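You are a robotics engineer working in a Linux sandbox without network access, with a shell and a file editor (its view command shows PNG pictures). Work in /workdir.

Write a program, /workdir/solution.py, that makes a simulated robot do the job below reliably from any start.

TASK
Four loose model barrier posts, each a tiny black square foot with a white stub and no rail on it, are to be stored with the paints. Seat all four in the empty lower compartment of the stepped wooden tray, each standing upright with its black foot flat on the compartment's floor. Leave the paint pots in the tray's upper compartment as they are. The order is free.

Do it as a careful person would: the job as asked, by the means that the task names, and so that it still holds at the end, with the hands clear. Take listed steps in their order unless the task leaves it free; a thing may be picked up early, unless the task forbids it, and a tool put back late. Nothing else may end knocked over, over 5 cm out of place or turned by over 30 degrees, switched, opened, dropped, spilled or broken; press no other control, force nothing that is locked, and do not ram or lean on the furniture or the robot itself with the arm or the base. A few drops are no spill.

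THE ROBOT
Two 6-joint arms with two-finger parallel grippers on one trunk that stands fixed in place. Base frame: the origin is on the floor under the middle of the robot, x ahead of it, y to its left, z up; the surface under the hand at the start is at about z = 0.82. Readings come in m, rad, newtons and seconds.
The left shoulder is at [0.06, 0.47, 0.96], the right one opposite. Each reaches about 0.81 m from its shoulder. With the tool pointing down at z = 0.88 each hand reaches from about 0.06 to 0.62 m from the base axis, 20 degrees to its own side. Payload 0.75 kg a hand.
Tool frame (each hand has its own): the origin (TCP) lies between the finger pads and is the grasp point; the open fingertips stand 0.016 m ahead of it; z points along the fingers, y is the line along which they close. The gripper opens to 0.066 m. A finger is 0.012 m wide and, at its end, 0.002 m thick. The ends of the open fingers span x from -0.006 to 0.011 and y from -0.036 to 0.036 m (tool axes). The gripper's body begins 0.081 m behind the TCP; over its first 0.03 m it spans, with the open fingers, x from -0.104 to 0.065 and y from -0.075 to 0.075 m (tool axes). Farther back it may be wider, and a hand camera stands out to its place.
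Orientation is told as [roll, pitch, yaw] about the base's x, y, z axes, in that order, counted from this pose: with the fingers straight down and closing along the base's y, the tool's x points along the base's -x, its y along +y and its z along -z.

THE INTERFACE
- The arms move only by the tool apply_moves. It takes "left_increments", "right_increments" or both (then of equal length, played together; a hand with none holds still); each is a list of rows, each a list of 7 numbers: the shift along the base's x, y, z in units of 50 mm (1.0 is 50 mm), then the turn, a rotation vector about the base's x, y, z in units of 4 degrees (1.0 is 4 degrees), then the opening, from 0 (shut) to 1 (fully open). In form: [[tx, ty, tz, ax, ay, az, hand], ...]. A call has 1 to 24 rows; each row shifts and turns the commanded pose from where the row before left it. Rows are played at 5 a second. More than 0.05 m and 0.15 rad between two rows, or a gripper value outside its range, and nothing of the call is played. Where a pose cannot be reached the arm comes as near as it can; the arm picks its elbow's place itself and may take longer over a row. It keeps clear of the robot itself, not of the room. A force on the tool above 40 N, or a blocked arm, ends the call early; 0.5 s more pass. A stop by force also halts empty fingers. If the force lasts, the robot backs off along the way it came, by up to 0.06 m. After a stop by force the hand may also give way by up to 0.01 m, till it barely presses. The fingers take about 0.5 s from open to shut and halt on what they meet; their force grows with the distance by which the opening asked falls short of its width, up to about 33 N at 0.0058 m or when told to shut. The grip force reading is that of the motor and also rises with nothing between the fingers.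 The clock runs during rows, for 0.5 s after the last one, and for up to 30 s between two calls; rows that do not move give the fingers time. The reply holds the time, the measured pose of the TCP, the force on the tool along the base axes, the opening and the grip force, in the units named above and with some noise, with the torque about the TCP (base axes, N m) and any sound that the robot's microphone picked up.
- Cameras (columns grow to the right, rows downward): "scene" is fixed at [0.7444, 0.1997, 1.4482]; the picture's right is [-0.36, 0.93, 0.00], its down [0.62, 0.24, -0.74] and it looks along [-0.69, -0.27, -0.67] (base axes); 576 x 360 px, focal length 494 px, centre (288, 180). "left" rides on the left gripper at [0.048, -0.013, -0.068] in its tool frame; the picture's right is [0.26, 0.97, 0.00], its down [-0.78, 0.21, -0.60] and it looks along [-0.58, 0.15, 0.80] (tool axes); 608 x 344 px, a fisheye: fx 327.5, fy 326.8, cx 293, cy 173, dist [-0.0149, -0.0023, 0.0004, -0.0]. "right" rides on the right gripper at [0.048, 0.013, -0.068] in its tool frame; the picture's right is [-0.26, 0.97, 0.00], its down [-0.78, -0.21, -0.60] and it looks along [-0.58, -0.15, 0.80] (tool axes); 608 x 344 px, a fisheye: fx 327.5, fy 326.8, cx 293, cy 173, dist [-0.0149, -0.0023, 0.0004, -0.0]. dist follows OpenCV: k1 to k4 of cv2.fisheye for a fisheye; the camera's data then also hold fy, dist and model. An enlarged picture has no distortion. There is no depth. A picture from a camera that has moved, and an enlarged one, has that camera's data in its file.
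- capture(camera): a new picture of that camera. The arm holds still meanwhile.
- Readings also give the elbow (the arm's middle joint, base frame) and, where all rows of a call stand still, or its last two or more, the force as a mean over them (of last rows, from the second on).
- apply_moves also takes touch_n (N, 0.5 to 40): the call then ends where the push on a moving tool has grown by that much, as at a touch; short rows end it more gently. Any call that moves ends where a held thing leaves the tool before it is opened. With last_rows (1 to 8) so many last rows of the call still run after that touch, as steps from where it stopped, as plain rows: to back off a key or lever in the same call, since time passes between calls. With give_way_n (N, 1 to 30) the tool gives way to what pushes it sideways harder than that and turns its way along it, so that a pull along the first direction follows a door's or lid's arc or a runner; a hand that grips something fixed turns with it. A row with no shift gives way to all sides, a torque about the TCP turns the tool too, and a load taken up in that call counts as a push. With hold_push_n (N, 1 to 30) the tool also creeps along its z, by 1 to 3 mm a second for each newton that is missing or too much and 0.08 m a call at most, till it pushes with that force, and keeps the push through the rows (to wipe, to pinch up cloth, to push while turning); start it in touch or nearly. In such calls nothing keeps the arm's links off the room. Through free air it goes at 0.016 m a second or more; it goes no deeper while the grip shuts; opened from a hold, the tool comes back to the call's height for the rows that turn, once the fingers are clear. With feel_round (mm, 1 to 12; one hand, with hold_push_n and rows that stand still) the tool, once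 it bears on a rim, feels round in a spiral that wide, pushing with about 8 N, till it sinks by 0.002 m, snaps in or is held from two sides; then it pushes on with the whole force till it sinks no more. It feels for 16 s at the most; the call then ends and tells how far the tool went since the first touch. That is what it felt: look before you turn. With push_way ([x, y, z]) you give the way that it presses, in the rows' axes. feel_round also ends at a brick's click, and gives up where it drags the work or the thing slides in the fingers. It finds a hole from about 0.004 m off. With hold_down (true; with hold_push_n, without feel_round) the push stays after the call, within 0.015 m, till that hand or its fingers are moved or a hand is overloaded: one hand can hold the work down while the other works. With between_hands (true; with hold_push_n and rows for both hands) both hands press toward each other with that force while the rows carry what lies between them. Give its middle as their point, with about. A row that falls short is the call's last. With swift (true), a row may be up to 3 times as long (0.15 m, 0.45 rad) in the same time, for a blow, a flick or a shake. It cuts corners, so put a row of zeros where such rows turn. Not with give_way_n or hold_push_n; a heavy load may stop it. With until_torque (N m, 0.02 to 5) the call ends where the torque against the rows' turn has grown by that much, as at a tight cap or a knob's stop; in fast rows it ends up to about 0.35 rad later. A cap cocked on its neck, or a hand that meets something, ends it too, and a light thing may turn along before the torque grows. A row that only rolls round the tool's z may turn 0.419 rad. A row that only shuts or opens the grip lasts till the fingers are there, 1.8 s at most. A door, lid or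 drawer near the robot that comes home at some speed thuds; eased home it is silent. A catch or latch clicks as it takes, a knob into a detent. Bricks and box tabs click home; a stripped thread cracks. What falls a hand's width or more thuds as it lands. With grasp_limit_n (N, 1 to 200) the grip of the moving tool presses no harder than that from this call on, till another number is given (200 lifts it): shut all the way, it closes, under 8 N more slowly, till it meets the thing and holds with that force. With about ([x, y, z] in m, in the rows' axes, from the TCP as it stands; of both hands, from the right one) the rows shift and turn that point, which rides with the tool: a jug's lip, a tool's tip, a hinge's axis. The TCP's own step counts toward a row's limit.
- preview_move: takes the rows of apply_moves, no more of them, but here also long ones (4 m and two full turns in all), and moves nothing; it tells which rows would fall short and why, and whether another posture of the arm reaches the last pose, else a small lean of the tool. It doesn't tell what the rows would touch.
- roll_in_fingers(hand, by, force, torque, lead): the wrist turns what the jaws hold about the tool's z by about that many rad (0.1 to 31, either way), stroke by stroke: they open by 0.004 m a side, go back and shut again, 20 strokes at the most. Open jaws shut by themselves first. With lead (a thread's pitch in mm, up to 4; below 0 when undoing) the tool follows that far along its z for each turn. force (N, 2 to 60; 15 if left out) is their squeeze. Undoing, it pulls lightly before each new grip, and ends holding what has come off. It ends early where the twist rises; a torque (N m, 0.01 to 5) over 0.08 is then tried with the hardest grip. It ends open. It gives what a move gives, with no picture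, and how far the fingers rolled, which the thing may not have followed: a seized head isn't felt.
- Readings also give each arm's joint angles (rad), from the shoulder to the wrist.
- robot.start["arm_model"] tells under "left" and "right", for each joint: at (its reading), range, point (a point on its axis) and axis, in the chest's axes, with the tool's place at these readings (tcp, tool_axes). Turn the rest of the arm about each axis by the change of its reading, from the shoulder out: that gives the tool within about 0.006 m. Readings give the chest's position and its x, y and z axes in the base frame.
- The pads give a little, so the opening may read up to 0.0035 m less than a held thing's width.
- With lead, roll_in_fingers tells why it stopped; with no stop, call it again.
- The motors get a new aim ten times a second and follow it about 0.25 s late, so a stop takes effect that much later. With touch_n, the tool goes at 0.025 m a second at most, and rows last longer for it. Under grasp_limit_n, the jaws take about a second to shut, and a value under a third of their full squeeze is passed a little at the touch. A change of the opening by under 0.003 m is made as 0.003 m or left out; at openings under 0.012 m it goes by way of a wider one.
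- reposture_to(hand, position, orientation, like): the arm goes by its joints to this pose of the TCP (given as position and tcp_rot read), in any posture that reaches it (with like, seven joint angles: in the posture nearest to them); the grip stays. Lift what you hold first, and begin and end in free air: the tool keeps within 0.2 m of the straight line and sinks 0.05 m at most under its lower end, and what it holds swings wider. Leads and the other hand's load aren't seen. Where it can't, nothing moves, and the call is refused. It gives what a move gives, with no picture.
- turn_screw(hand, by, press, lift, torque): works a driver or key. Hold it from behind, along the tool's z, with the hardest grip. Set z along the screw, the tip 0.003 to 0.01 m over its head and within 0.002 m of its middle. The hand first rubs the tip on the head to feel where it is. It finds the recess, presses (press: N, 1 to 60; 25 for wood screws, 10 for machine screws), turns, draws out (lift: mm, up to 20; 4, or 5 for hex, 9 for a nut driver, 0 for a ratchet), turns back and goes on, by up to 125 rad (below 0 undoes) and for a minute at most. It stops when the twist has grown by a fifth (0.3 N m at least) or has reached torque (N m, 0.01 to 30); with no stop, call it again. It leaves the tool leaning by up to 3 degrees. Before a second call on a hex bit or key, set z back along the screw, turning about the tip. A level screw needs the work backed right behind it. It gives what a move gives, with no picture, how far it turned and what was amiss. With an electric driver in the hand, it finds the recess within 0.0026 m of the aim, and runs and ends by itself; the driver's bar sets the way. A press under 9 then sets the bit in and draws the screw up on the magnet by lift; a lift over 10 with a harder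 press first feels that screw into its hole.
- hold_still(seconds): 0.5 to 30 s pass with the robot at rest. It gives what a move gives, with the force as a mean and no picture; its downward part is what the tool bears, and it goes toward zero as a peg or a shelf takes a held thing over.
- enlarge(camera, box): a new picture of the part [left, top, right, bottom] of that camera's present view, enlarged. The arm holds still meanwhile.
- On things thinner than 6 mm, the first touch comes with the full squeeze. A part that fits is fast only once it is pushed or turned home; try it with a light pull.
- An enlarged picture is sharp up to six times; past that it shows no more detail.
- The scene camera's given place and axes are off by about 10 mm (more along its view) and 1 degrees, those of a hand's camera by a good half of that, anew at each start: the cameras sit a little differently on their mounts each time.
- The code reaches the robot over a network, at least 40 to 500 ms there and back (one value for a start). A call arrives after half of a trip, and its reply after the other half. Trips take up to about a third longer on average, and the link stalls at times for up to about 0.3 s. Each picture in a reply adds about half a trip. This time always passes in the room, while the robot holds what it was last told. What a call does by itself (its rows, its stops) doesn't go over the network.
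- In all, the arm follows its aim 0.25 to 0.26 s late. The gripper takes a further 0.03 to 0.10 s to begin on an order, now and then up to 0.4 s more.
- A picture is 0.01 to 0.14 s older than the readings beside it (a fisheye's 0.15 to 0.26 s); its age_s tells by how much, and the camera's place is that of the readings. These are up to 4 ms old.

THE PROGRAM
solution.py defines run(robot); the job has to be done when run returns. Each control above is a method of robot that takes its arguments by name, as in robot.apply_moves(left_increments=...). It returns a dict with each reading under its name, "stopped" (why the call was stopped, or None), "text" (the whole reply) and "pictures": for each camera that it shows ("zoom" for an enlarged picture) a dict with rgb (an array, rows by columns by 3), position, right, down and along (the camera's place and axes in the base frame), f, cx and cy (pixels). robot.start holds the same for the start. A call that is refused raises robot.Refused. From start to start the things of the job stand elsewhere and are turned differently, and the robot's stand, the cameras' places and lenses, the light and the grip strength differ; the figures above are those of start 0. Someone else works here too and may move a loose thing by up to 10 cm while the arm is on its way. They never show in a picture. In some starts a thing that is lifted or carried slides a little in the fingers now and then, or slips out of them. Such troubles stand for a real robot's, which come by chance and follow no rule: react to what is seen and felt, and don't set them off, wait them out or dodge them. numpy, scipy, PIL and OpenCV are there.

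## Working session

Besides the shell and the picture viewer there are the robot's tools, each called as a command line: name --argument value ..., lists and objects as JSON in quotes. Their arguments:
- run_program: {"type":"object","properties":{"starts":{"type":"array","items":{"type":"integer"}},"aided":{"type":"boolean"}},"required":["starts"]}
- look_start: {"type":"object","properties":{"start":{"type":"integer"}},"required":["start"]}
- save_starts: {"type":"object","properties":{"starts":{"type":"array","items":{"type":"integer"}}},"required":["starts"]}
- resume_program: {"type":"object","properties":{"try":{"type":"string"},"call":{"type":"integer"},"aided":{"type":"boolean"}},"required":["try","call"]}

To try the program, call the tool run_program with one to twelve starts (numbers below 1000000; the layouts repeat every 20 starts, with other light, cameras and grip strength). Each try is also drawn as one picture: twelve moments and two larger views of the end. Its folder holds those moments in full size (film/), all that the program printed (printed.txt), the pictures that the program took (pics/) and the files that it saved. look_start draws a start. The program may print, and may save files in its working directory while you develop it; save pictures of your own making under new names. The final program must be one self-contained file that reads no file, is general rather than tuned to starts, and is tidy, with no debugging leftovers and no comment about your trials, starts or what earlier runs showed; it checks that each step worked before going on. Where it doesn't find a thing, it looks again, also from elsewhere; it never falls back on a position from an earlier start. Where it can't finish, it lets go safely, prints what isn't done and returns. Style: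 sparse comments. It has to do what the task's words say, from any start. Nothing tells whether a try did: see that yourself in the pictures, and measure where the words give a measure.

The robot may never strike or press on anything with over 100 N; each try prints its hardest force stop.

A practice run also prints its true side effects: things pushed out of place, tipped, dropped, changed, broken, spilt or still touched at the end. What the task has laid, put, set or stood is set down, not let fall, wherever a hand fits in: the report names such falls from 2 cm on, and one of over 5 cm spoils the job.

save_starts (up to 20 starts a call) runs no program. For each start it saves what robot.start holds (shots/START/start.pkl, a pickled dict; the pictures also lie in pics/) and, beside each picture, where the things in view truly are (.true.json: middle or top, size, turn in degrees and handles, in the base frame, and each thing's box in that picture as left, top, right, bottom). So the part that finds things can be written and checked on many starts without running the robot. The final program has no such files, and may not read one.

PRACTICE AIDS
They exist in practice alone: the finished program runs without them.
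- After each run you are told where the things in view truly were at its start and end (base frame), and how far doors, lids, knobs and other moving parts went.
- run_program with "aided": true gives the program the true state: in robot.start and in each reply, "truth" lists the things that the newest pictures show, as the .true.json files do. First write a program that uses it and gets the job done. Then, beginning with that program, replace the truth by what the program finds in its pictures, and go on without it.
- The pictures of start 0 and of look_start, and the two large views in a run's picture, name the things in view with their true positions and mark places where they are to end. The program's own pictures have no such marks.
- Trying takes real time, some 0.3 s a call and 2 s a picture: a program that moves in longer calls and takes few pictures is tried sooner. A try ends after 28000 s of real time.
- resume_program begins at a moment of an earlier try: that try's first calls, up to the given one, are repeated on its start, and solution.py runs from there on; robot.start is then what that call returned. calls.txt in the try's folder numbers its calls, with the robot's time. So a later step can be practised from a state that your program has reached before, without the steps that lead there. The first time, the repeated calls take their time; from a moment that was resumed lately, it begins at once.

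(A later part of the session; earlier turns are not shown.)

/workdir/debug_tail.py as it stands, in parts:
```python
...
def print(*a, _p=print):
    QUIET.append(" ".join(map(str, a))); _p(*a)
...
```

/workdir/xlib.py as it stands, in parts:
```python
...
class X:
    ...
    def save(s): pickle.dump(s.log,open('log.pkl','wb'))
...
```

run_program --starts '[4000,4021,4042,4063,4084,4105,4126,4147,4168,4189]' --aided false

```text
start 4000: the program ran to its end; ended at 285 s after 135 calls; force stops 0; side effects: none; picture: runs/024_start4000/film.png
truly, at the start (base frame, m): barrier post middle [0.347, 0.171, 0.829], turned 13.0 degrees; paint rack front row top [0.374, 0.0, 0.824], turned -90.0 degrees; barrier post middle [0.26, -0.092, 0.829], turned -123.0 degrees; barrier post middle [0.206, -0.06, 0.829], turned -52.0 degrees; barrier post middle [0.277, -0.132, 0.829], turned -88.0 degrees; yellow ochre pot lid middle [0.428, 0.104, 0.908], turned -100.0 degrees; red oxide pot lid middle [0.428, 0.052, 0.908], turned -93.0 degrees; yellow ochre paint pot middle [0.427, 0.104, 0.885], turned -100.0 degrees; moss green pot lid middle [0.428, 0.0, 0.908], turned -86.0 degrees; red oxide paint pot middle [0.427, 0.052, 0.885], turned -93.0 degrees; moss green paint pot middle [0.427, 0.0, 0.885], turned -86.0 degrees; dusty sand pot lid middle [0.428, -0.104, 0.908], turned -102.0 degrees; slate blue pot lid middle [0.428, -0.052, 0.908], turned -79.0 degrees; paint rack middle [0.4, 0.0, 0.852], turned -90.0 degrees; slate blue paint pot middle [0.427, -0.052, 0.885], turned -79.0 degrees; dusty sand paint pot middle [0.427, -0.104, 0.885], turned -102.0 degrees
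truly, at the end (base frame, m): barrier post middle [0.375, 0.088, 0.834], turned 0.0 degrees; paint rack front row top [0.375, 0.0, 0.824], turned -90.0 degrees; barrier post middle [0.374, -0.049, 0.834], turned -180.0 degrees; barrier post middle [0.375, 0.04, 0.834], turned 0.0 degrees; barrier post middle [0.374, -0.098, 0.834], turned -180.0 degrees; diorama base board middle [0.31, 0.48, 0.824], turned -90.0 degrees; ruler middle [0.48, 0.48, 0.821], turned -90.0 degrees; dusty sand pot lid middle [0.428, -0.104, 0.908], turned -102.0 degrees; yellow ochre pot lid middle [0.428, 0.104, 0.908], turned -100.0 degrees; dusty sand paint pot middle [0.428, -0.104, 0.885], turned -102.0 degrees; yellow ochre paint pot middle [0.428, 0.104, 0.885], turned -100.0 degrees; sanding block middle [0.53, 0.26, 0.835], turned 0.0 degrees; glued barrier post middle [0.58, -0.408, 0.832], turned -100.0 degrees; glued barrier rail middle [0.59, -0.341, 0.836], turned -106.0 degrees; slate blue pot lid middle [0.428, -0.052, 0.908], turned -79.0 degrees; red oxide pot lid middle [0.428, 0.052, 0.908], turned -93.0 degrees
All four posts stand in the tray's lower compartment.

start 4021: the program ran to its end; ended at 307 s after 146 calls; force stops 0; side effects: none; picture: runs/024_start4021/film.png
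truly, at the start (base frame, m): barrier post middle [0.384, 0.202, 0.829], turned -87.0 degrees; paint rack front row top [0.474, 0.0, 0.824], turned -90.0 degrees; barrier post middle [0.306, 0.037, 0.829], turned 25.0 degrees; barrier post middle [0.342, -0.123, 0.829], turned -117.0 degrees; barrier post middle [0.398, -0.179, 0.829], turned 71.0 degrees; yellow ochre pot lid middle [0.528, 0.104, 0.908], turned -100.0 degrees; dusty sand pot lid middle [0.527, -0.104, 0.908], turned -102.0 degrees; yellow ochre paint pot middle [0.528, 0.104, 0.885], turned -100.0 degrees; slate blue pot lid middle [0.527, -0.052, 0.908], turned -79.0 degrees; dusty sand paint pot middle [0.527, -0.104, 0.885], turned -102.0 degrees; red oxide pot lid middle [0.528, 0.052, 0.908], turned -93.0 degrees; slate blue paint pot middle [0.527, -0.052, 0.885], turned -79.0 degrees; red oxide paint pot middle [0.528, 0.052, 0.885], turned -93.0 degrees; moss green pot lid middle [0.528, 0.0, 0.908], turned -86.0 degrees; moss green paint pot middle [0.527, 0.0, 0.885], turned -86.0 degrees; paint rack middle [0.5, 0.0, 0.852], turned -90.0 degrees
truly, at the end (base frame, m): barrier post middle [0.475, 0.038, 0.834], turned -1.0 degrees; paint rack front row top [0.474, 0.0, 0.824], turned -90.0 degrees; barrier post middle [0.474, 0.089, 0.834], turned -180.0 degrees; barrier post middle [0.475, -0.089, 0.834], turned -179.0 degrees; barrier post middle [0.475, -0.05, 0.834], turned 0.0 degrees; diorama base board middle [0.41, 0.48, 0.824], turned -90.0 degrees; ruler middle [0.58, 0.48, 0.821], turned -90.0 degrees; dusty sand pot lid middle [0.527, -0.104, 0.908], turned -102.0 degrees; yellow ochre pot lid middle [0.527, 0.104, 0.908], turned -100.0 degrees; dusty sand paint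 pot middle [0.527, -0.104, 0.885], turned -102.0 degrees
All four posts stand in the tray's lower compartment.

start 4042: the program ran to its end; ended at 403 s after 164 calls; force stops 0; side effects: none; picture: runs/024_start4042/film.png
truly, at the start (base frame, m): barrier post middle [0.219, 0.03, 0.829], turned 163.0 degrees; paint rack front row top [0.374, 0.0, 0.824], turned -90.0 degrees; barrier post middle [0.3, 0.054, 0.829], turned 39.0 degrees; barrier post middle [0.306, -0.078, 0.829], turned -23.0 degrees; barrier post middle [0.256, -0.236, 0.829], turned 59.0 degrees; yellow ochre pot lid middle [0.428, 0.104, 0.908], turned -100.0 degrees; red oxide pot lid middle [0.428, 0.052, 0.908], turned -93.0 degrees; moss green pot lid middle [0.428, 0.0, 0.908], turned -86.0 degrees; yellow ochre paint pot middle [0.427, 0.104, 0.885], turned -100.0 degrees; red oxide paint pot middle [0.427, 0.052, 0.885], turned -93.0 degrees; moss green paint pot middle [0.427, 0.0, 0.885], turned -86.0 degrees; slate blue pot lid middle [0.428, -0.052, 0.908], turned -79.0 degrees; slate blue paint pot middle [0.427, -0.052, 0.885], turned -79.0 degrees; paint rack middle [0.4, 0.0, 0.852], turned -90.0 degrees; dusty sand pot lid middle [0.428, -0.104, 0.908], turned -102.0 degrees; dusty sand paint pot middle [0.427, -0.104, 0.885], turned -102.0 degrees
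truly, at the end (base frame, m): barrier post middle [0.374, -0.088, 0.834], turned 0.0 degrees; paint rack front row top [0.374, 0.0, 0.824], turned -90.0 degrees; barrier post middle [0.375, 0.089, 0.834], turned 0.0 degrees; barrier post middle [0.375, 0.047, 0.834], turned 0.0 degrees; barrier post middle [0.374, -0.037, 0.834], turned 0.0 degrees; diorama base board middle [0.31, 0.48, 0.824], turned -90.0 degrees; ruler middle [0.48, 0.48, 0.821], turned -90.0 degrees; dusty sand pot lid middle [0.427, -0.104, 0.908], turned -102.0 degrees; yellow ochre pot lid middle [0.427, 0.104, 0.908], turned -100.0 degrees; dusty sand paint pot middle [0.427, -0.104, 0.885], turned -102.0 degrees; sanding block middle [0.53, 0.26, 0.835], turned 0.0 degrees; yellow ochre paint pot middle [0.427, 0.104, 0.885], turned -100.0 degrees; slate blue pot lid middle [0.427, -0.052, 0.908], turned -79.0 degrees; glued barrier post middle [0.58, -0.408, 0.832], turned -100.0 degrees; red oxide pot lid middle [0.427, 0.052, 0.908], turned -93.0 degrees; glued barrier rail middle [0.59, -0.341, 0.836], turned -106.0 degrees
Looking again: a post is not where it was expected.
All four posts stand in the tray's lower compartment.

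start 4063: the program ran to its end; ended at 317 s after 142 calls; force stops 0; side effects: none; picture: runs/024_start4063/film.png
truly, at the start (base frame, m): barrier post middle [0.315, 0.091, 0.829], turned 50.0 degrees; paint rack front row top [0.424, 0.05, 0.824], turned -90.0 degrees; barrier post middle [0.326, 0.134, 0.829], turned 180.0 degrees; barrier post middle [0.288, -0.047, 0.829], turned -141.0 degrees; barrier post middle [0.343, -0.148, 0.829], turned -28.0 degrees; dusty sand pot lid middle [0.478, -0.054, 0.908], turned -102.0 degrees; yellow ochre pot lid middle [0.478, 0.154, 0.908], turned -100.0 degrees; red oxide pot lid middle [0.478, 0.102, 0.908], turned -93.0 degrees; dusty sand paint pot middle [0.477, -0.054, 0.885], turned -102.0 degrees; slate blue pot lid middle [0.478, -0.002, 0.908], turned -79.0 degrees; yellow ochre paint pot middle [0.477, 0.154, 0.885], turned -100.0 degrees; moss green pot lid middle [0.478, 0.05, 0.908], turned -86.0 degrees; red oxide paint pot middle [0.477, 0.102, 0.885], turned -93.0 degrees; slate blue paint pot middle [0.477, -0.002, 0.885], turned -79.0 degrees; moss green paint pot middle [0.477, 0.05, 0.885], turned -86.0 degrees; paint rack middle [0.45, 0.05, 0.852], turned -90.0 degrees
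truly, at the end (base frame, m): barrier post middle [0.424, 0.089, 0.834], turned 0.0 degrees; paint rack front row top [0.425, 0.05, 0.824], turned -90.0 degrees; barrier post middle [0.424, 0.138, 0.834], turned 0.0 degrees; barrier post middle [0.424, -0.037, 0.834], turned 0.0 degrees; barrier post middle [0.425, 0.011, 0.834], turned -160.0 degrees; diorama base board middle [0.36, 0.53, 0.824], turned -90.0 degrees; yellow ochre pot lid middle [0.478, 0.154, 0.908], turned -100.0 degrees; yellow ochre paint pot middle [0.478, 0.154, 0.885], turned -100.0 degrees; ruler middle [0.53, 0.53, 0.821], turned -90.0 degrees; red oxide pot lid middle [0.478, 0.102, 0.908], turned -93.0 degrees; sanding block middle [0.58, 0.31, 0.835], turned 0.0 degrees; red oxide paint pot middle [0.478, 0.102, 0.885], turned -93.0 degrees
All four posts stand in the tray's lower compartment.

start 4084: the program ran to its end; ended at 287 s after 137 calls; force stops 0; side effects: none; picture: runs/024_start4084/film.png
truly, at the start (base frame, m): barrier post middle [0.32, 0.267, 0.829], turned 160.0 degrees; paint rack front row top [0.374, 0.0, 0.824], turned -90.0 degrees; barrier post middle [0.313, 0.17, 0.829], turned -131.0 degrees; barrier post middle [0.318, 0.035, 0.829], turned -91.0 degrees; barrier post middle [0.293, -0.093, 0.829], turned 124.0 degrees; dusty sand pot lid middle [0.427, -0.104, 0.908], turned -102.0 degrees; slate blue pot lid middle [0.427, -0.052, 0.908], turned -79.0 degrees; dusty sand paint pot middle [0.427, -0.104, 0.885], turned -102.0 degrees; moss green pot lid middle [0.428, 0.0, 0.908], turned -86.0 degrees; slate blue paint pot middle [0.427, -0.052, 0.885], turned -79.0 degrees; moss green paint pot middle [0.427,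 0.0, 0.885], turned -86.0 degrees; red oxide pot lid middle [0.428, 0.052, 0.908], turned -93.0 degrees; yellow ochre pot lid middle [0.428, 0.104, 0.908], turned -100.0 degrees; red oxide paint pot middle [0.428, 0.052, 0.885], turned -93.0 degrees; paint rack middle [0.4, 0.0, 0.852], turned -90.0 degrees; yellow ochre paint pot middle [0.428, 0.104, 0.885], turned -100.0 degrees
truly, at the end (base frame, m): barrier post middle [0.374, 0.088, 0.834], turned 1.0 degrees; paint rack front row top [0.375, 0.0, 0.824], turned -90.0 degrees; barrier post middle [0.373, 0.039, 0.834], turned -180.0 degrees; barrier post middle [0.372, -0.04, 0.834], turned 180.0 degrees; barrier post middle [0.373, -0.086, 0.834], turned -1.0 degrees; diorama base board middle [0.31, 0.48, 0.824], turned -90.0 degrees; ruler middle [0.48, 0.48, 0.821], turned -90.0 degrees; dusty sand pot lid middle [0.427, -0.104, 0.908], turned -102.0 degrees; yellow ochre pot lid middle [0.428, 0.104, 0.908], turned -100.0 degrees; dusty sand paint pot middle [0.427, -0.104, 0.885], turned -102.0 degrees; sanding block middle [0.53, 0.26, 0.835], turned 0.0 degrees; yellow ochre paint pot middle [0.428, 0.104, 0.885], turned -100.0 degrees; glued barrier post middle [0.58, -0.409, 0.832], turned -100.0 degrees; glued barrier rail middle [0.59, -0.341, 0.836], turned -106.0 degrees; slate blue pot lid middle [0.427, -0.052, 0.908], turned -79.0 degrees; red oxide pot lid middle [0.428, 0.052, 0.908], turned -93.0 degrees
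All four posts stand in the tray's lower compartment.

start 4105: the program ran to its end; ended at 300 s after 143 calls; force stops 0; side effects: none; picture: runs/024_start4105/film.png
truly, at the start (base frame, m): barrier post middle [0.386, 0.226, 0.829], turned 143.0 degrees; paint rack front row top [0.424, 0.0, 0.824], turned -90.0 degrees; barrier post middle [0.284, 0.103, 0.829], turned -101.0 degrees; barrier post middle [0.351, -0.17, 0.829], turned 95.0 degrees; barrier post middle [0.431, -0.242, 0.829], turned 69.0 degrees; dusty sand pot lid middle [0.478, -0.104, 0.908], turned -102.0 degrees; yellow ochre pot lid middle [0.478, 0.104, 0.908], turned -100.0 degrees; red oxide pot lid middle [0.478, 0.052, 0.908], turned -93.0 degrees; slate blue pot lid middle [0.478, -0.052, 0.908], turned -79.0 degrees; yellow ochre paint pot middle [0.477, 0.104, 0.885], turned -100.0 degrees; dusty sand paint pot middle [0.477, -0.104, 0.885], turned -102.0 degrees; moss green pot lid middle [0.478, 0.0, 0.908], turned -86.0 degrees; red oxide paint pot middle [0.477, 0.052, 0.885], turned -93.0 degrees; slate blue paint pot middle [0.477, -0.052, 0.885], turned -79.0 degrees; moss green paint pot middle [0.477, 0.0, 0.885], turned -86.0 degrees; paint rack middle [0.45, 0.0, 0.852], turned -90.0 degrees
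truly, at the end (base frame, m): barrier post middle [0.425, 0.038, 0.834], turned -179.0 degrees; paint rack front row top [0.425, 0.0, 0.824], turned -90.0 degrees; barrier post middle [0.425, 0.088, 0.834], turned 0.0 degrees; barrier post middle [0.426, -0.089, 0.834], turned 0.0 degrees; barrier post middle [0.422, -0.038, 0.834], turned 0.0 degrees; diorama base board middle [0.36, 0.48, 0.824], turned -90.0 degrees; ruler middle [0.53, 0.48, 0.821], turned -90.0 degrees; dusty sand pot lid middle [0.478, -0.104, 0.908], turned -102.0 degrees; yellow ochre pot lid middle [0.478, 0.104, 0.908], turned -100.0 degrees; dusty sand paint pot middle [0.478, -0.104, 0.885], turned -102.0 degrees; yellow ochre paint pot middle [0.478, 0.104, 0.885], turned -100.0 degrees; sanding block middle [0.58, 0.26, 0.835], turned 0.0 degrees; slate blue pot lid middle [0.478, -0.052, 0.908], turned -79.0 degrees
All four posts stand in the tray's lower compartment.

start 4126: the program ran to its end; ended at 308 s after 140 calls; force stops 0; side effects: none; picture: runs/024_start4126/film.png
truly, at the start (base frame, m): barrier post middle [0.434, 0.248, 0.829], turned 21.0 degrees; paint rack front row top [0.425, 0.05, 0.824], turned -90.0 degrees; barrier post middle [0.344, 0.097, 0.829], turned 167.0 degrees; barrier post middle [0.315, 0.141, 0.829], turned 164.0 degrees; barrier post middle [0.319, -0.073, 0.829], turned -88.0 degrees; dusty sand pot lid middle [0.477, -0.054, 0.908], turned -102.0 degrees; slate blue pot lid middle [0.477, -0.002, 0.908], turned -79.0 degrees; dusty sand paint pot middle [0.477, -0.054, 0.885], turned -102.0 degrees; moss green pot lid middle [0.478, 0.05, 0.908], turned -86.0 degrees; slate blue paint pot middle [0.477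, -0.002, 0.885], turned -79.0 degrees; moss green paint pot middle [0.478, 0.05, 0.885], turned -86.0 degrees; red oxide pot lid middle [0.478, 0.102, 0.908], turned -93.0 degrees; paint rack middle [0.45, 0.05, 0.852], turned -90.0 degrees; yellow ochre pot lid middle [0.478, 0.154, 0.908], turned -100.0 degrees; red oxide paint pot middle [0.478, 0.102, 0.885], turned -93.0 degrees; yellow ochre paint pot middle [0.478, 0.154, 0.885], turned -100.0 degrees
truly, at the end (base frame, m): barrier post middle [0.424, 0.038, 0.834], turned -180.0 degrees; paint rack front row top [0.425, 0.05, 0.824], turned -90.0 degrees; barrier post middle [0.424, 0.088, 0.834], turned -180.0 degrees; barrier post middle [0.427, 0.137, 0.834], turned 0.0 degrees; barrier post middle [0.424, -0.038, 0.834], turned -180.0 degrees; diorama base board middle [0.36, 0.53, 0.824], turned -90.0 degrees; yellow ochre pot lid middle [0.478, 0.154, 0.908], turned -100.0 degrees; yellow ochre paint pot middle [0.478, 0.154, 0.885], turned -100.0 degrees; ruler middle [0.53, 0.53, 0.821], turned -90.0 degrees; red oxide pot lid middle [0.478, 0.102, 0.908], turned -93.0 degrees; sanding block middle [0.58, 0.31, 0.835], turned 0.0 degrees; red oxide paint pot middle [0.478, 0.102, 0.885], turned -93.0 degrees; moss green pot lid middle [0.478, 0.05, 0.908], turned -86.0 degrees
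All four posts stand in the tray's lower compartment.

start 4147: the program ran to its end; ended at 368 s after 171 calls; force stops 0; side effects: none; picture: runs/024_start4147/film.png
truly, at the start (base frame, m): barrier post middle [0.434, 0.237, 0.829], turned 27.0 degrees; paint rack front row top [0.474, 0.0, 0.824], turned -90.0 degrees; barrier post middle [0.405, 0.182, 0.829], turned 80.0 degrees; barrier post middle [0.368, -0.003, 0.829], turned 11.0 degrees; barrier post middle [0.463, -0.232, 0.829], turned 147.0 degrees; yellow ochre pot lid middle [0.528, 0.104, 0.908], turned -100.0 degrees; red oxide pot lid middle [0.528, 0.052, 0.908], turned -93.0 degrees; yellow ochre paint pot middle [0.527, 0.104, 0.885], turned -100.0 degrees; red oxide paint pot middle [0.527, 0.052, 0.885], turned -93.0 degrees; moss green pot lid middle [0.528, 0.0, 0.908], turned -86.0 degrees; moss green paint pot middle [0.527, 0.0, 0.885], turned -86.0 degrees; slate blue pot lid middle [0.528, -0.052, 0.908], turned -79.0 degrees; paint rack middle [0.5, 0.0, 0.852], turned -90.0 degrees; slate blue paint pot middle [0.527, -0.052, 0.885], turned -79.0 degrees; dusty sand pot lid middle [0.528, -0.104, 0.908], turned -102.0 degrees; dusty sand paint pot middle [0.527, -0.104, 0.885], turned -102.0 degrees
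truly, at the end (base frame, m): barrier post middle [0.475, 0.087, 0.834], turned -180.0 degrees; paint rack front row top [0.474, 0.0, 0.824], turned -90.0 degrees; barrier post middle [0.475, 0.036, 0.834], turned 180.0 degrees; barrier post middle [0.473, -0.088, 0.834], turned 0.0 degrees; barrier post middle [0.475, -0.038, 0.834], turned 0.0 degrees; diorama base board middle [0.41, 0.48, 0.824], turned -90.0 degrees; ruler middle [0.58, 0.48, 0.821], turned -90.0 degrees; yellow ochre pot lid middle [0.527, 0.104, 0.908], turned -100.0 degrees
Looking again: a post has moved.
All four posts stand in the tray's lower compartment.

start 4168: the program ran to its end; ended at 333 s after 133 calls; force stops 0; side effects: none; picture: runs/024_start4168/film.png
truly, at the start (base frame, m): barrier post middle [0.29, 0.224, 0.829], turned 137.0 degrees; paint rack front row top [0.424, 0.0, 0.824], turned -90.0 degrees; barrier post middle [0.343, -0.01, 0.829], turned 108.0 degrees; barrier post middle [0.286, 0.026, 0.829], turned 178.0 degrees; barrier post middle [0.258, -0.015, 0.829], turned 32.0 degrees; dusty sand pot lid middle [0.478, -0.104, 0.908], turned -102.0 degrees; slate blue pot lid middle [0.478, -0.052, 0.908], turned -79.0 degrees; dusty sand paint pot middle [0.477, -0.104, 0.885], turned -102.0 degrees; slate blue paint pot middle [0.477, -0.052, 0.885], turned -79.0 degrees; moss green pot lid middle [0.478, 0.0, 0.908], turned -86.0 degrees; moss green paint pot middle [0.477, 0.0, 0.885], turned -86.0 degrees; red oxide pot lid middle [0.478, 0.052, 0.908], turned -93.0 degrees; paint rack middle [0.45, 0.0, 0.852], turned -90.0 degrees; yellow ochre pot lid middle [0.478, 0.104, 0.908], turned -100.0 degrees; red oxide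 paint pot middle [0.477, 0.052, 0.885], turned -93.0 degrees; yellow ochre paint pot middle [0.477, 0.104, 0.885], turned -100.0 degrees
truly, at the end (base frame, m): barrier post middle [0.423, 0.087, 0.834], turned -180.0 degrees; paint rack front row top [0.425, 0.0, 0.824], turned -90.0 degrees; barrier post middle [0.423, -0.038, 0.834], turned 0.0 degrees; barrier post middle [0.425, -0.086, 0.834], turned 180.0 degrees; barrier post middle [0.423, 0.038, 0.834], turned 180.0 degrees; diorama base board middle [0.36, 0.48, 0.824], turned -90.0 degrees; ruler middle [0.53, 0.48, 0.821], turned -90.0 degrees; yellow ochre pot lid middle [0.478, 0.104, 0.908], turned -100.0 degrees; dusty sand pot lid middle [0.478, -0.104, 0.908], turned -102.0 degrees; yellow ochre paint pot middle [0.478, 0.104, 0.885], turned -100.0 degrees; dusty sand paint pot middle [0.478, -0.104, 0.885], turned -102.0 degrees; sanding block middle [0.58, 0.26, 0.835], turned 0.0 degrees; red oxide pot lid middle [0.478, 0.052, 0.908], turned -93.0 degrees
All four posts stand in the tray's lower compartment.

start 4189: the program ran to its end; ended at 299 s after 135 calls; force stops 0; side effects: none; picture: runs/024_start4189/film.png
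truly, at the start (base frame, m): barrier post middle [0.408, 0.152, 0.829], turned 60.0 degrees; paint rack front row top [0.474, 0.0, 0.824], turned -90.0 degrees; barrier post middle [0.362, 0.013, 0.829], turned 91.0 degrees; barrier post middle [0.324, 0.027, 0.829], turned -58.0 degrees; barrier post middle [0.332, -0.204, 0.829], turned 146.0 degrees; dusty sand pot lid middle [0.528, -0.104, 0.908], turned -102.0 degrees; slate blue pot lid middle [0.528, -0.052, 0.908], turned -79.0 degrees; dusty sand paint pot middle [0.527, -0.104, 0.885], turned -102.0 degrees; slate blue paint pot middle [0.527, -0.052, 0.885], turned -79.0 degrees; moss green pot lid middle [0.528, 0.0, 0.908], turned -86.0 degrees; moss green paint pot middle [0.527, 0.0, 0.885], turned -86.0 degrees; red oxide pot lid middle [0.528, 0.052, 0.908], turned -93.0 degrees; paint rack middle [0.5, 0.0, 0.852], turned -90.0 degrees; red oxide paint pot middle [0.527, 0.052, 0.885], turned -93.0 degrees; yellow ochre pot lid middle [0.528, 0.104, 0.908], turned -100.0 degrees; yellow ochre paint pot middle [0.527, 0.104, 0.885], turned -100.0 degrees
truly, at the end (base frame, m): barrier post middle [0.474, 0.087, 0.834], turned 1.0 degrees; paint rack front row top [0.475, 0.0, 0.824], turned -90.0 degrees; barrier post middle [0.474, -0.05, 0.834], turned 0.0 degrees; barrier post middle [0.473, 0.04, 0.834], turned 0.0 degrees; barrier post middle [0.475, -0.088, 0.834], turned 0.0 degrees; diorama base board middle [0.41, 0.48, 0.824], turned -90.0 degrees; ruler middle [0.58, 0.48, 0.821], turned -90.0 degrees; dusty sand pot lid middle [0.528, -0.104, 0.908], turned -102.0 degrees; yellow ochre pot lid middle [0.528, 0.104, 0.908], turned -100.0 degrees
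All four posts stand in the tray's lower compartment.
```

run_program --starts '[5010,5031,5052,5073,5094,5115,5136,5157,5178,5199]' --aided false

```text
start 5010: the program ran to its end; ended at 431 s after 202 calls; force stops 0; side effects: none; picture: runs/025_start5010/film.png
truly, at the start (base frame, m): barrier post middle [0.34, 0.146, 0.829], turned -149.0 degrees; paint rack front row top [0.424, 0.0, 0.824], turned -90.0 degrees; barrier post middle [0.303, -0.013, 0.829], turned 8.0 degrees; barrier post middle [0.318, 0.09, 0.829], turned 74.0 degrees; barrier post middle [0.456, -0.189, 0.829], turned 91.0 degrees; yellow ochre pot lid middle [0.478, 0.104, 0.908], turned -100.0 degrees; dusty sand pot lid middle [0.477, -0.104, 0.908], turned -102.0 degrees; red oxide pot lid middle [0.478, 0.052, 0.908], turned -93.0 degrees; slate blue pot lid middle [0.477, -0.052, 0.908], turned -79.0 degrees; yellow ochre paint pot middle [0.478, 0.104, 0.885], turned -100.0 degrees; dusty sand paint pot middle [0.477, -0.104, 0.885], turned -102.0 degrees; moss green pot lid middle [0.478, 0.0, 0.908], turned -86.0 degrees; red oxide paint pot middle [0.478, 0.052, 0.885], turned -93.0 degrees; slate blue paint pot middle [0.477, -0.052, 0.885], turned -79.0 degrees; moss green paint pot middle [0.477, 0.0, 0.885], turned -86.0 degrees; paint rack middle [0.45, 0.0, 0.852], turned -90.0 degrees
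truly, at the end (base frame, m): barrier post middle [0.425, 0.087, 0.834], turned -180.0 degrees; paint rack front row top [0.424, 0.0, 0.824], turned -90.0 degrees; barrier post middle [0.425, -0.087, 0.834], turned 0.0 degrees; barrier post middle [0.423, 0.038, 0.834], turned 0.0 degrees; barrier post middle [0.422, -0.039, 0.834], turned 0.0 degrees; diorama base board middle [0.36, 0.48, 0.824], turned -90.0 degrees; ruler middle [0.53, 0.48, 0.821], turned -90.0 degrees; dusty sand pot lid middle [0.477, -0.104, 0.908], turned -102.0 degrees; yellow ochre pot lid middle [0.477, 0.104, 0.908], turned -100.0 degrees; dusty sand paint pot middle [0.477, -0.104, 0.885], turned -102.0 degrees; yellow ochre paint pot middle [0.477, 0.104, 0.885], turned -100.0 degrees; sanding block middle [0.58, 0.26, 0.835], turned 0.0 degrees
Looking again: a post is not where it was expected.
Looking again: a post has moved.
All four posts stand in the tray's lower compartment.

start 5031: the program ran to its end; ended at 294 s after 146 calls; force stops 0; side effects: none; picture: runs/025_start5031/film.png
truly, at the start (base frame, m): barrier post middle [0.388, 0.223, 0.829], turned -16.0 degrees; paint rack front row top [0.474, 0.0, 0.824], turned -90.0 degrees; barrier post middle [0.358, 0.134, 0.829], turned 79.0 degrees; barrier post middle [0.306, -0.095, 0.829], turned -107.0 degrees; barrier post middle [0.427, -0.223, 0.829], turned -41.0 degrees; yellow ochre pot lid middle [0.528, 0.104, 0.908], turned -100.0 degrees; red oxide pot lid middle [0.528, 0.052, 0.908], turned -93.0 degrees; yellow ochre paint pot middle [0.528, 0.104, 0.885], turned -100.0 degrees; red oxide paint pot middle [0.528, 0.052, 0.885], turned -93.0 degrees; moss green pot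 lid middle [0.528, 0.0, 0.908], turned -86.0 degrees; moss green paint pot middle [0.527, 0.0, 0.885], turned -86.0 degrees; slate blue pot lid middle [0.527, -0.052, 0.908], turned -79.0 degrees; paint rack middle [0.5, 0.0, 0.852], turned -90.0 degrees; dusty sand pot lid middle [0.527, -0.104, 0.908], turned -102.0 degrees; slate blue paint pot middle [0.527, -0.052, 0.885], turned -79.0 degrees; dusty sand paint pot middle [0.527, -0.104, 0.885], turned -102.0 degrees
truly, at the end (base frame, m): barrier post middle [0.475, 0.049, 0.834], turned 0.0 degrees; paint rack front row top [0.475, 0.0, 0.824], turned -90.0 degrees; barrier post middle [0.475, 0.089, 0.834], turned 0.0 degrees; barrier post middle [0.474, -0.089, 0.834], turned -180.0 degrees; barrier post middle [0.474, -0.039, 0.834], turned 0.0 degrees; diorama base board middle [0.41, 0.48, 0.824], turned -90.0 degrees; ruler middle [0.58, 0.48, 0.821], turned -90.0 degrees; yellow ochre pot lid middle [0.528, 0.104, 0.908], turned -100.0 degrees
All four posts stand in the tray's lower compartment.

start 5052: the program ran to its end; ended at 448 s after 185 calls; force stops 0; side effects: none; picture: runs/025_start5052/film.png
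truly, at the start (base frame, m): barrier post middle [0.332, 0.145, 0.829], turned -62.0 degrees; paint rack front row top [0.374, -0.05, 0.824], turned -90.0 degrees; barrier post middle [0.203, -0.081, 0.829], turned 47.0 degrees; barrier post middle [0.309, -0.065, 0.829], turned -117.0 degrees; barrier post middle [0.294, -0.272, 0.829], turned -172.0 degrees; yellow ochre pot lid middle [0.428, 0.054, 0.908], turned -100.0 degrees; red oxide pot lid middle [0.428, 0.002, 0.908], turned -93.0 degrees; dusty sand pot lid middle [0.427, -0.154, 0.908], turned -102.0 degrees; yellow ochre paint pot middle [0.428, 0.054, 0.885], turned -100.0 degrees; moss green pot lid middle [0.427, -0.05, 0.908], turned -86.0 degrees; red oxide paint pot middle [0.428, 0.002, 0.885], turned -93.0 degrees; dusty sand paint pot middle [0.427, -0.154, 0.885], turned -102.0 degrees; moss green paint pot middle [0.427, -0.05, 0.885], turned -86.0 degrees; slate blue pot lid middle [0.427, -0.102, 0.908], turned -79.0 degrees; slate blue paint pot middle [0.427, -0.102, 0.885], turned -79.0 degrees; paint rack middle [0.4, -0.05, 0.852], turned -90.0 degrees
truly, at the end (base frame, m): barrier post middle [0.374, 0.039, 0.834], turned 1.0 degrees; paint rack front row top [0.374, -0.05, 0.824], turned -90.0 degrees; barrier post middle [0.372, -0.088, 0.834], turned -179.0 degrees; barrier post middle [0.375, -0.138, 0.834], turned -179.0 degrees; barrier post middle [0.374, -0.037, 0.834], turned 0.0 degrees; diorama base board middle [0.31, 0.43, 0.824], turned -90.0 degrees; ruler middle [0.48, 0.43, 0.821], turned -90.0 degrees; dusty sand pot lid middle [0.427, -0.154, 0.908], turned -102.0 degrees; dusty sand paint pot middle [0.427, -0.154, 0.885], turned -102.0 degrees; slate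 blue pot lid middle [0.427, -0.102, 0.908], turned -79.0 degrees; slate blue paint pot middle [0.427, -0.102, 0.885], turned -79.0 degrees; glued barrier post middle [0.58, -0.459, 0.832], turned -100.0 degrees; glued barrier rail middle [0.59, -0.391, 0.836], turned -106.0 degrees; sanding block middle [0.53, 0.21, 0.835], turned 0.0 degrees; yellow ochre pot lid middle [0.427, 0.054, 0.908], turned -100.0 degrees; moss green pot lid middle [0.427, -0.05, 0.908], turned -86.0 degrees
Looking again: a post is not where it was expected.
All four posts stand in the tray's lower compartment.

start 5073: the program ran to its end; ended at 352 s after 165 calls; force stops 0; side effects: none; picture: runs/025_start5073/film.png
truly, at the start (base frame, m): barrier post middle [0.28, 0.009, 0.829], turned -32.0 degrees; paint rack front row top [0.424, 0.0, 0.824], turned -90.0 degrees; barrier post middle [0.356, 0.084, 0.829], turned 148.0 degrees; barrier post middle [0.333, 0.019, 0.829], turned -5.0 degrees; barrier post middle [0.349, -0.117, 0.829], turned -143.0 degrees; yellow ochre pot lid middle [0.478, 0.104, 0.908], turned -100.0 degrees; red oxide pot lid middle [0.478, 0.052, 0.908], turned -93.0 degrees; dusty sand pot lid middle [0.478, -0.104, 0.908], turned -102.0 degrees; yellow ochre paint pot middle [0.477, 0.104, 0.885], turned -100.0 degrees; slate blue pot lid middle [0.478, -0.052, 0.908], turned -79.0 degrees; moss green pot lid middle [0.478, 0.0, 0.908], turned -86.0 degrees; red oxide paint pot middle [0.477, 0.052, 0.885], turned -93.0 degrees; dusty sand paint pot middle [0.477, -0.104, 0.885], turned -102.0 degrees; slate blue paint pot middle [0.477, -0.052, 0.885], turned -79.0 degrees; moss green paint pot middle [0.477, 0.0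, 0.885], turned -86.0 degrees; paint rack middle [0.45, 0.0, 0.852], turned -90.0 degrees
truly, at the end (base frame, m): barrier post middle [0.425, -0.038, 0.834], turned -180.0 degrees; paint rack front row top [0.425, 0.0, 0.824], turned -90.0 degrees; barrier post middle [0.426, 0.039, 0.834], turned 0.0 degrees; barrier post middle [0.425, 0.089, 0.834], turned 0.0 degrees; barrier post middle [0.426, -0.088, 0.834], turned 180.0 degrees; diorama base board middle [0.36, 0.48, 0.824], turned -90.0 degrees; ruler middle [0.53, 0.48, 0.821], turned -90.0 degrees; dusty sand pot lid middle [0.478, -0.104, 0.908], turned -102.0 degrees; yellow ochre pot lid middle [0.478, 0.104, 0.908], turned -100.0 degrees; dusty sand paint pot middle [0.478, -0.104, 0.885], turned -102.0 degrees; yellow ochre paint pot middle [0.478, 0.104, 0.885], turned -100.0 degrees; sanding block middle [0.58, 0.26, 0.835], turned 0.0 degrees; slate blue pot lid middle [0.478, -0.052, 0.908], turned -79.0 degrees
Looking again: a post is not where it was expected.
All four posts stand in the tray's lower compartment.

start 5094: the program ran to its end; ended at 267 s after 142 calls; force stops 0; side effects: none; picture: runs/025_start5094/film.png
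truly, at the start (base frame, m): barrier post middle [0.316, 0.234, 0.829], turned 65.0 degrees; paint rack front row top [0.474, 0.0, 0.824], turned -90.0 degrees; barrier post middle [0.328, 0.122, 0.829], turned 119.0 degrees; barrier post middle [0.399, -0.189, 0.829], turned -40.0 degrees; barrier post middle [0.376, -0.235, 0.829], turned -94.0 degrees; yellow ochre pot lid middle [0.528, 0.104, 0.908], turned -100.0 degrees; red oxide pot lid middle [0.528, 0.052, 0.908], turned -93.0 degrees; yellow ochre paint pot middle [0.528, 0.104, 0.885], turned -100.0 degrees; red oxide paint pot middle [0.528, 0.052, 0.885], turned -93.0 degrees; moss green pot lid middle [0.528, 0.0, 0.908], turned -86.0 degrees; moss green paint pot middle [0.527, 0.0, 0.885], turned -86.0 degrees; slate blue pot lid middle [0.527, -0.052, 0.908], turned -79.0 degrees; paint rack middle [0.5, 0.0, 0.852], turned -90.0 degrees; slate blue paint pot middle [0.527, -0.052, 0.885], turned -79.0 degrees; dusty sand pot lid middle [0.527, -0.104, 0.908], turned -102.0 degrees; dusty sand paint pot middle [0.527, -0.104, 0.885], turned -102.0 degrees
truly, at the end (base frame, m): barrier post middle [0.474, 0.047, 0.834], turned 0.0 degrees; paint rack front row top [0.474, 0.0, 0.824], turned -90.0 degrees; barrier post middle [0.474, 0.089, 0.834], turned 180.0 degrees; barrier post middle [0.475, -0.049, 0.834], turned 0.0 degrees; barrier post middle [0.474, -0.089, 0.834], turned 180.0 degrees; diorama base board middle [0.41, 0.48, 0.824], turned -90.0 degrees; ruler middle [0.58, 0.48, 0.821], turned -90.0 degrees; dusty sand pot lid middle [0.527, -0.104, 0.908], turned -102.0 degrees; yellow ochre pot lid middle [0.527, 0.104, 0.908], turned -100.0 degrees; dusty sand paint pot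 middle [0.527, -0.104, 0.885], turned -102.0 degrees
All four posts stand in the tray's lower compartment.

start 5115: the program ran to its end; ended at 282 s after 138 calls; force stops 0; side effects: none; picture: runs/025_start5115/film.png
truly, at the start (base frame, m): barrier post middle [0.366, 0.242, 0.829], turned 169.0 degrees; paint rack front row top [0.474, 0.05, 0.824], turned -90.0 degrees; barrier post middle [0.329, 0.212, 0.829], turned -101.0 degrees; barrier post middle [0.388, 0.099, 0.829], turned 91.0 degrees; barrier post middle [0.372, -0.24, 0.829], turned -93.0 degrees; yellow ochre pot lid middle [0.528, 0.154, 0.908], turned -100.0 degrees; dusty sand pot lid middle [0.528, -0.054, 0.908], turned -102.0 degrees; yellow ochre paint pot middle [0.527, 0.154, 0.885], turned -100.0 degrees; slate blue pot lid middle [0.528, -0.002, 0.908], turned -79.0 degrees; dusty sand paint pot middle [0.527, -0.054, 0.885], turned -102.0 degrees; red oxide pot lid middle [0.528, 0.102, 0.908], turned -93.0 degrees; slate blue paint pot middle [0.527, -0.002, 0.885], turned -79.0 degrees; moss green pot lid middle [0.528, 0.05, 0.908], turned -86.0 degrees; red oxide paint pot middle [0.527, 0.102, 0.885], turned -93.0 degrees; moss green paint pot middle [0.527, 0.05, 0.885], turned -86.0 degrees; sanding block middle [0.63, 0.31, 0.835], turned 0.0 degrees
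truly, at the end (base frame, m): barrier post middle [0.475, 0.037, 0.834], turned 0.0 degrees; paint rack front row top [0.475, 0.05, 0.824], turned -90.0 degrees; barrier post middle [0.475, 0.138, 0.834], turned 0.0 degrees; barrier post middle [0.475, 0.087, 0.834], turned -180.0 degrees; barrier post middle [0.474, -0.038, 0.834], turned -179.0 degrees; diorama base board middle [0.41, 0.53, 0.824], turned -90.0 degrees; yellow ochre pot lid middle [0.528, 0.154, 0.908], turned -100.0 degrees; yellow ochre paint pot middle [0.528, 0.154, 0.885], turned -100.0 degrees; ruler middle [0.58, 0.53, 0.821], turned -90.0 degrees; red oxide pot lid middle [0.528, 0.102, 0.908], turned -93.0 degrees
All four posts stand in the tray's lower compartment.

start 5136: the program ran to its end; ended at 248 s after 141 calls; force stops 0; side effects: none; picture: runs/025_start5136/film.png
truly, at the start (base frame, m): barrier post middle [0.207, 0.077, 0.829], turned -177.0 degrees; paint rack front row top [0.375, 0.05, 0.824], turned -90.0 degrees; barrier post middle [0.233, 0.036, 0.829], turned 137.0 degrees; barrier post middle [0.233, 0.139, 0.829], turned -177.0 degrees; barrier post middle [0.316, -0.162, 0.829], turned -141.0 degrees; yellow ochre pot lid middle [0.428, 0.154, 0.908], turned -100.0 degrees; dusty sand pot lid middle [0.427, -0.054, 0.908], turned -102.0 degrees; red oxide pot lid middle [0.428, 0.102, 0.908], turned -93.0 degrees; slate blue pot lid middle [0.427, -0.002, 0.908], turned -79.0 degrees; yellow ochre paint pot middle [0.428, 0.154, 0.885], turned -100.0 degrees; dusty sand paint pot middle [0.427, -0.054, 0.885], turned -102.0 degrees; moss green pot lid middle [0.428, 0.05, 0.908], turned -86.0 degrees; red oxide paint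 pot middle [0.428, 0.102, 0.885], turned -93.0 degrees; slate blue paint pot middle [0.427, -0.002, 0.885], turned -79.0 degrees; moss green paint pot middle [0.428, 0.05, 0.885], turned -86.0 degrees; paint rack middle [0.4, 0.05, 0.852], turned -90.0 degrees
truly, at the end (base frame, m): barrier post middle [0.372, 0.01, 0.834], turned -180.0 degrees; paint rack front row top [0.375, 0.05, 0.824], turned -90.0 degrees; barrier post middle [0.374, 0.089, 0.834], turned 1.0 degrees; barrier post middle [0.373, 0.139, 0.834], turned -180.0 degrees; barrier post middle [0.373, -0.039, 0.834], turned -180.0 degrees; diorama base board middle [0.31, 0.53, 0.824], turned -90.0 degrees; yellow ochre pot lid middle [0.428, 0.154, 0.908], turned -100.0 degrees; yellow ochre paint pot middle [0.428, 0.154, 0.885], turned -100.0 degrees; ruler middle [0.48, 0.53, 0.821], turned -90.0 degrees; sanding block middle [0.53, 0.31, 0.835], turned 0.0 degrees; red oxide pot lid middle [0.428, 0.102, 0.908], turned -93.0 degrees; red oxide paint pot middle [0.428, 0.102, 0.885], turned -93.0 degrees; super glue cap middle [0.6, -0.535, 0.895], turned -105.0 degrees; glued barrier post middle [0.58, -0.359, 0.832], turned -100.0 degrees; moss green pot lid middle [0.428, 0.05, 0.908], turned -86.0 degrees; pigment dish middle [0.5, -0.64, 0.826], turned -90.0 degrees
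All four posts stand in the tray's lower compartment.

start 5157: the program ran to its end; ended at 318 s after 164 calls; force stops 0; side effects: none; picture: runs/025_start5157/film.png
truly, at the start (base frame, m): barrier post middle [0.38, 0.304, 0.829], turned 25.0 degrees; paint rack front row top [0.424, 0.05, 0.824], turned -90.0 degrees; barrier post middle [0.275, 0.193, 0.829], turned 177.0 degrees; barrier post middle [0.337, -0.135, 0.829], turned 77.0 degrees; barrier post middle [0.397, -0.177, 0.829], turned -79.0 degrees; yellow ochre pot lid middle [0.478, 0.154, 0.908], turned -100.0 degrees; red oxide pot lid middle [0.478, 0.102, 0.908], turned -93.0 degrees; yellow ochre paint pot middle [0.477, 0.154, 0.885], turned -100.0 degrees; dusty sand pot lid middle [0.478, -0.054, 0.908], turned -102.0 degrees; slate blue pot lid middle [0.478, -0.002, 0.908], turned -79.0 degrees; red oxide paint pot middle [0.477, 0.102, 0.885], turned -93.0 degrees; dusty sand paint pot middle [0.477, -0.054, 0.885], turned -102.0 degrees; moss green pot lid middle [0.478, 0.05, 0.908], turned -86.0 degrees; slate blue paint pot middle [0.477, -0.002, 0.885], turned -79.0 degrees; moss green paint pot middle [0.477, 0.05, 0.885], turned -86.0 degrees; paint rack middle [0.45, 0.05, 0.852], turned -90.0 degrees
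truly, at the end (base frame, m): barrier post middle [0.424, 0.138, 0.834], turned 1.0 degrees; paint rack front row top [0.424, 0.05, 0.824], turned -90.0 degrees; barrier post middle [0.423, 0.089, 0.834], turned -180.0 degrees; barrier post middle [0.425, 0.011, 0.834], turned 0.0 degrees; barrier post middle [0.425, -0.038, 0.834], turned 180.0 degrees; diorama base board middle [0.36, 0.53, 0.824], turned -90.0 degrees; yellow ochre pot lid middle [0.477, 0.154, 0.908], turned -100.0 degrees; yellow ochre paint pot middle [0.477, 0.154, 0.885], turned -100.0 degrees; ruler middle [0.53, 0.53, 0.821], turned -90.0 degrees; red oxide pot lid middle [0.477, 0.102, 0.908], turned -93.0 degrees; sanding block middle [0.58, 0.31, 0.835], turned 0.0 degrees; red oxide paint pot middle [0.477, 0.102, 0.885], turned -93.0 degrees
Looking again: a post is not where it was expected.
All four posts stand in the tray's lower compartment.

start 5178: the program ran to its end; ended at 290 s after 140 calls; force stops 0; side effects: none; picture: runs/025_start5178/film.png
truly, at the start (base frame, m): barrier post middle [0.402, 0.253, 0.829], turned -43.0 degrees; paint rack front row top [0.474, 0.0, 0.824], turned -90.0 degrees; barrier post middle [0.333, 0.005, 0.829], turned -172.0 degrees; barrier post middle [0.352, -0.101, 0.829], turned -30.0 degrees; barrier post middle [0.405, -0.115, 0.829], turned -169.0 degrees; yellow ochre pot lid middle [0.528, 0.104, 0.908], turned -100.0 degrees; red oxide pot lid middle [0.528, 0.052, 0.908], turned -93.0 degrees; yellow ochre paint pot middle [0.528, 0.104, 0.885], turned -100.0 degrees; moss green pot lid middle [0.528, 0.0, 0.908], turned -86.0 degrees; red oxide paint pot middle [0.528, 0.052, 0.885], turned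 -93.0 degrees; moss green paint pot middle [0.527, 0.0, 0.885], turned -86.0 degrees; slate blue pot lid middle [0.527, -0.052, 0.908], turned -79.0 degrees; paint rack middle [0.5, 0.0, 0.852], turned -90.0 degrees; slate blue paint pot middle [0.527, -0.052, 0.885], turned -79.0 degrees; dusty sand pot lid middle [0.527, -0.104, 0.908], turned -102.0 degrees; dusty sand paint pot middle [0.527, -0.104, 0.885], turned -102.0 degrees
truly, at the end (base frame, m): barrier post middle [0.476, 0.049, 0.834], turned 0.0 degrees; paint rack front row top [0.475, 0.0, 0.824], turned -90.0 degrees; barrier post middle [0.475, 0.09, 0.834], turned 180.0 degrees; barrier post middle [0.474, -0.087, 0.834], turned 180.0 degrees; barrier post middle [0.473, -0.039, 0.834], turned -180.0 degrees; diorama base board middle [0.41, 0.48, 0.824], turned -90.0 degrees; ruler middle [0.58, 0.48, 0.821], turned -90.0 degrees; yellow ochre pot lid middle [0.528, 0.104, 0.908], turned -100.0 degrees; dusty sand pot lid middle [0.528, -0.104, 0.908], turned -102.0 degrees
All four posts stand in the tray's lower compartment.

start 5199: the program ran to its end; ended at 372 s after 174 calls; force stops 0; side effects: none; picture: runs/025_start5199/film.png
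truly, at the start (base frame, m): barrier post middle [0.39, -0.045, 0.829], turned 80.0 degrees; paint rack front row top [0.474, -0.05, 0.824], turned -90.0 degrees; barrier post middle [0.414, -0.104, 0.829], turned -158.0 degrees; barrier post middle [0.435, -0.218, 0.829], turned -11.0 degrees; barrier post middle [0.3, -0.205, 0.829], turned 105.0 degrees; yellow ochre pot lid middle [0.528, 0.054, 0.908], turned -100.0 degrees; red oxide pot lid middle [0.528, 0.002, 0.908], turned -93.0 degrees; moss green pot lid middle [0.528, -0.05, 0.908], turned -86.0 degrees; yellow ochre paint pot middle [0.527, 0.054, 0.885], turned -100.0 degrees; red oxide paint pot middle [0.527, 0.002, 0.885], turned -93.0 degrees; moss green paint pot middle [0.527, -0.05, 0.885], turned -86.0 degrees; slate blue pot lid middle [0.528, -0.102, 0.908], turned -79.0 degrees; paint rack middle [0.5, -0.05, 0.852], turned -90.0 degrees; slate blue paint pot middle [0.527, -0.102, 0.885], turned -79.0 degrees; dusty sand pot lid middle [0.528, -0.154, 0.908], turned -102.0 degrees; dusty sand paint pot middle [0.527, -0.154, 0.885], turned -102.0 degrees
truly, at the end (base frame, m): barrier post middle [0.474, 0.036, 0.834], turned 180.0 degrees; paint rack front row top [0.475, -0.05, 0.824], turned -90.0 degrees; barrier post middle [0.476, -0.046, 0.834], turned 180.0 degrees; barrier post middle [0.473, -0.141, 0.834], turned -1.0 degrees; barrier post middle [0.474, -0.099, 0.834], turned 0.0 degrees; diorama base board middle [0.41, 0.43, 0.824], turned -90.0 degrees; dusty sand pot lid middle [0.528, -0.154, 0.908], turned -102.0 degrees; ruler middle [0.58, 0.43, 0.821], turned -90.0 degrees; dusty sand paint pot middle [0.528, -0.154, 0.885], turned -102.0 degrees; slate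 blue pot lid middle [0.528, -0.102, 0.908], turned -79.0 degrees
Looking again: a post is not where it was expected.
All four posts stand in the tray's lower compartment.
```

```bash
cd /workdir && cmp solution.py final_v2.py && echo same && python3 - <<'EOF'
from PIL import Image, ImageDraw
import glob,os
ds=sorted(glob.glob('runs/024_*')+glob.glob('runs/025_*'))
W=190
im=Image.new('RGB',(W*8,W*10))
for i,d in enumerate(ds):
    fs=sorted(glob.glob(d+'/pics/*.png'))
    last=max(k for k,f in enumerate(fs) if 'scene' in f)
    z=[f for f in fs[last:] if 'zoom' in f]
    print(d,len(z),end='; ')
    for j,f in enumerate(z[-4:]):
        p=Image.open(f).convert('RGB'); w,h=p.size; p=p.crop((w//5,h//5,w-w//5,h-h//5)).resize((W,W))
        if j==0: ImageDraw.Draw(p).text((4,4),d[-4:],fill=(255,0,0))
        im.paste(p,((i%2*4+j)*W,i//2*W))
im.save('pics/show.png')
fs=sorted(glob.glob('runs/025_start5010/pics/*.png'))
sc=[k for k,f in enumerate(fs) if 'scene' in f]
sel=[]
for k in sc[2:4]: sel+=fs[k-3:k+1]
im=Image.new('RGB',(1600,700))
for i,f in enumerate(sel):
    p=Image.open(f).convert('RGB'); p.thumbnail((400,350)); ImageDraw.Draw(p).text((4,4),os.path.basename(f),fill=(255,0,0)); im.paste(p,(i%4*400,i//4*350))
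im.save('pics/show2.png')
EOF
grep -l "Looking again" runs/024_*/printed.txt runs/025_*/printed.txt | wc -l
```

```text
same
runs/024_start4000 4; runs/024_start4021 4; runs/024_start4042 4; runs/024_start4063 4; runs/024_start4084 4; runs/024_start4105 4; runs/024_start4126 4; runs/024_start4147 4; runs/024_start4168 4; runs/024_start4189 4; runs/025_start5010 4; runs/025_start5031 4; runs/025_start5052 4; runs/025_start5073 4; runs/025_start5094 4; runs/025_start5115 4; runs/025_start5136 4; runs/025_start5157 4; runs/025_start5178 4; runs/025_start5199 4; 7
```

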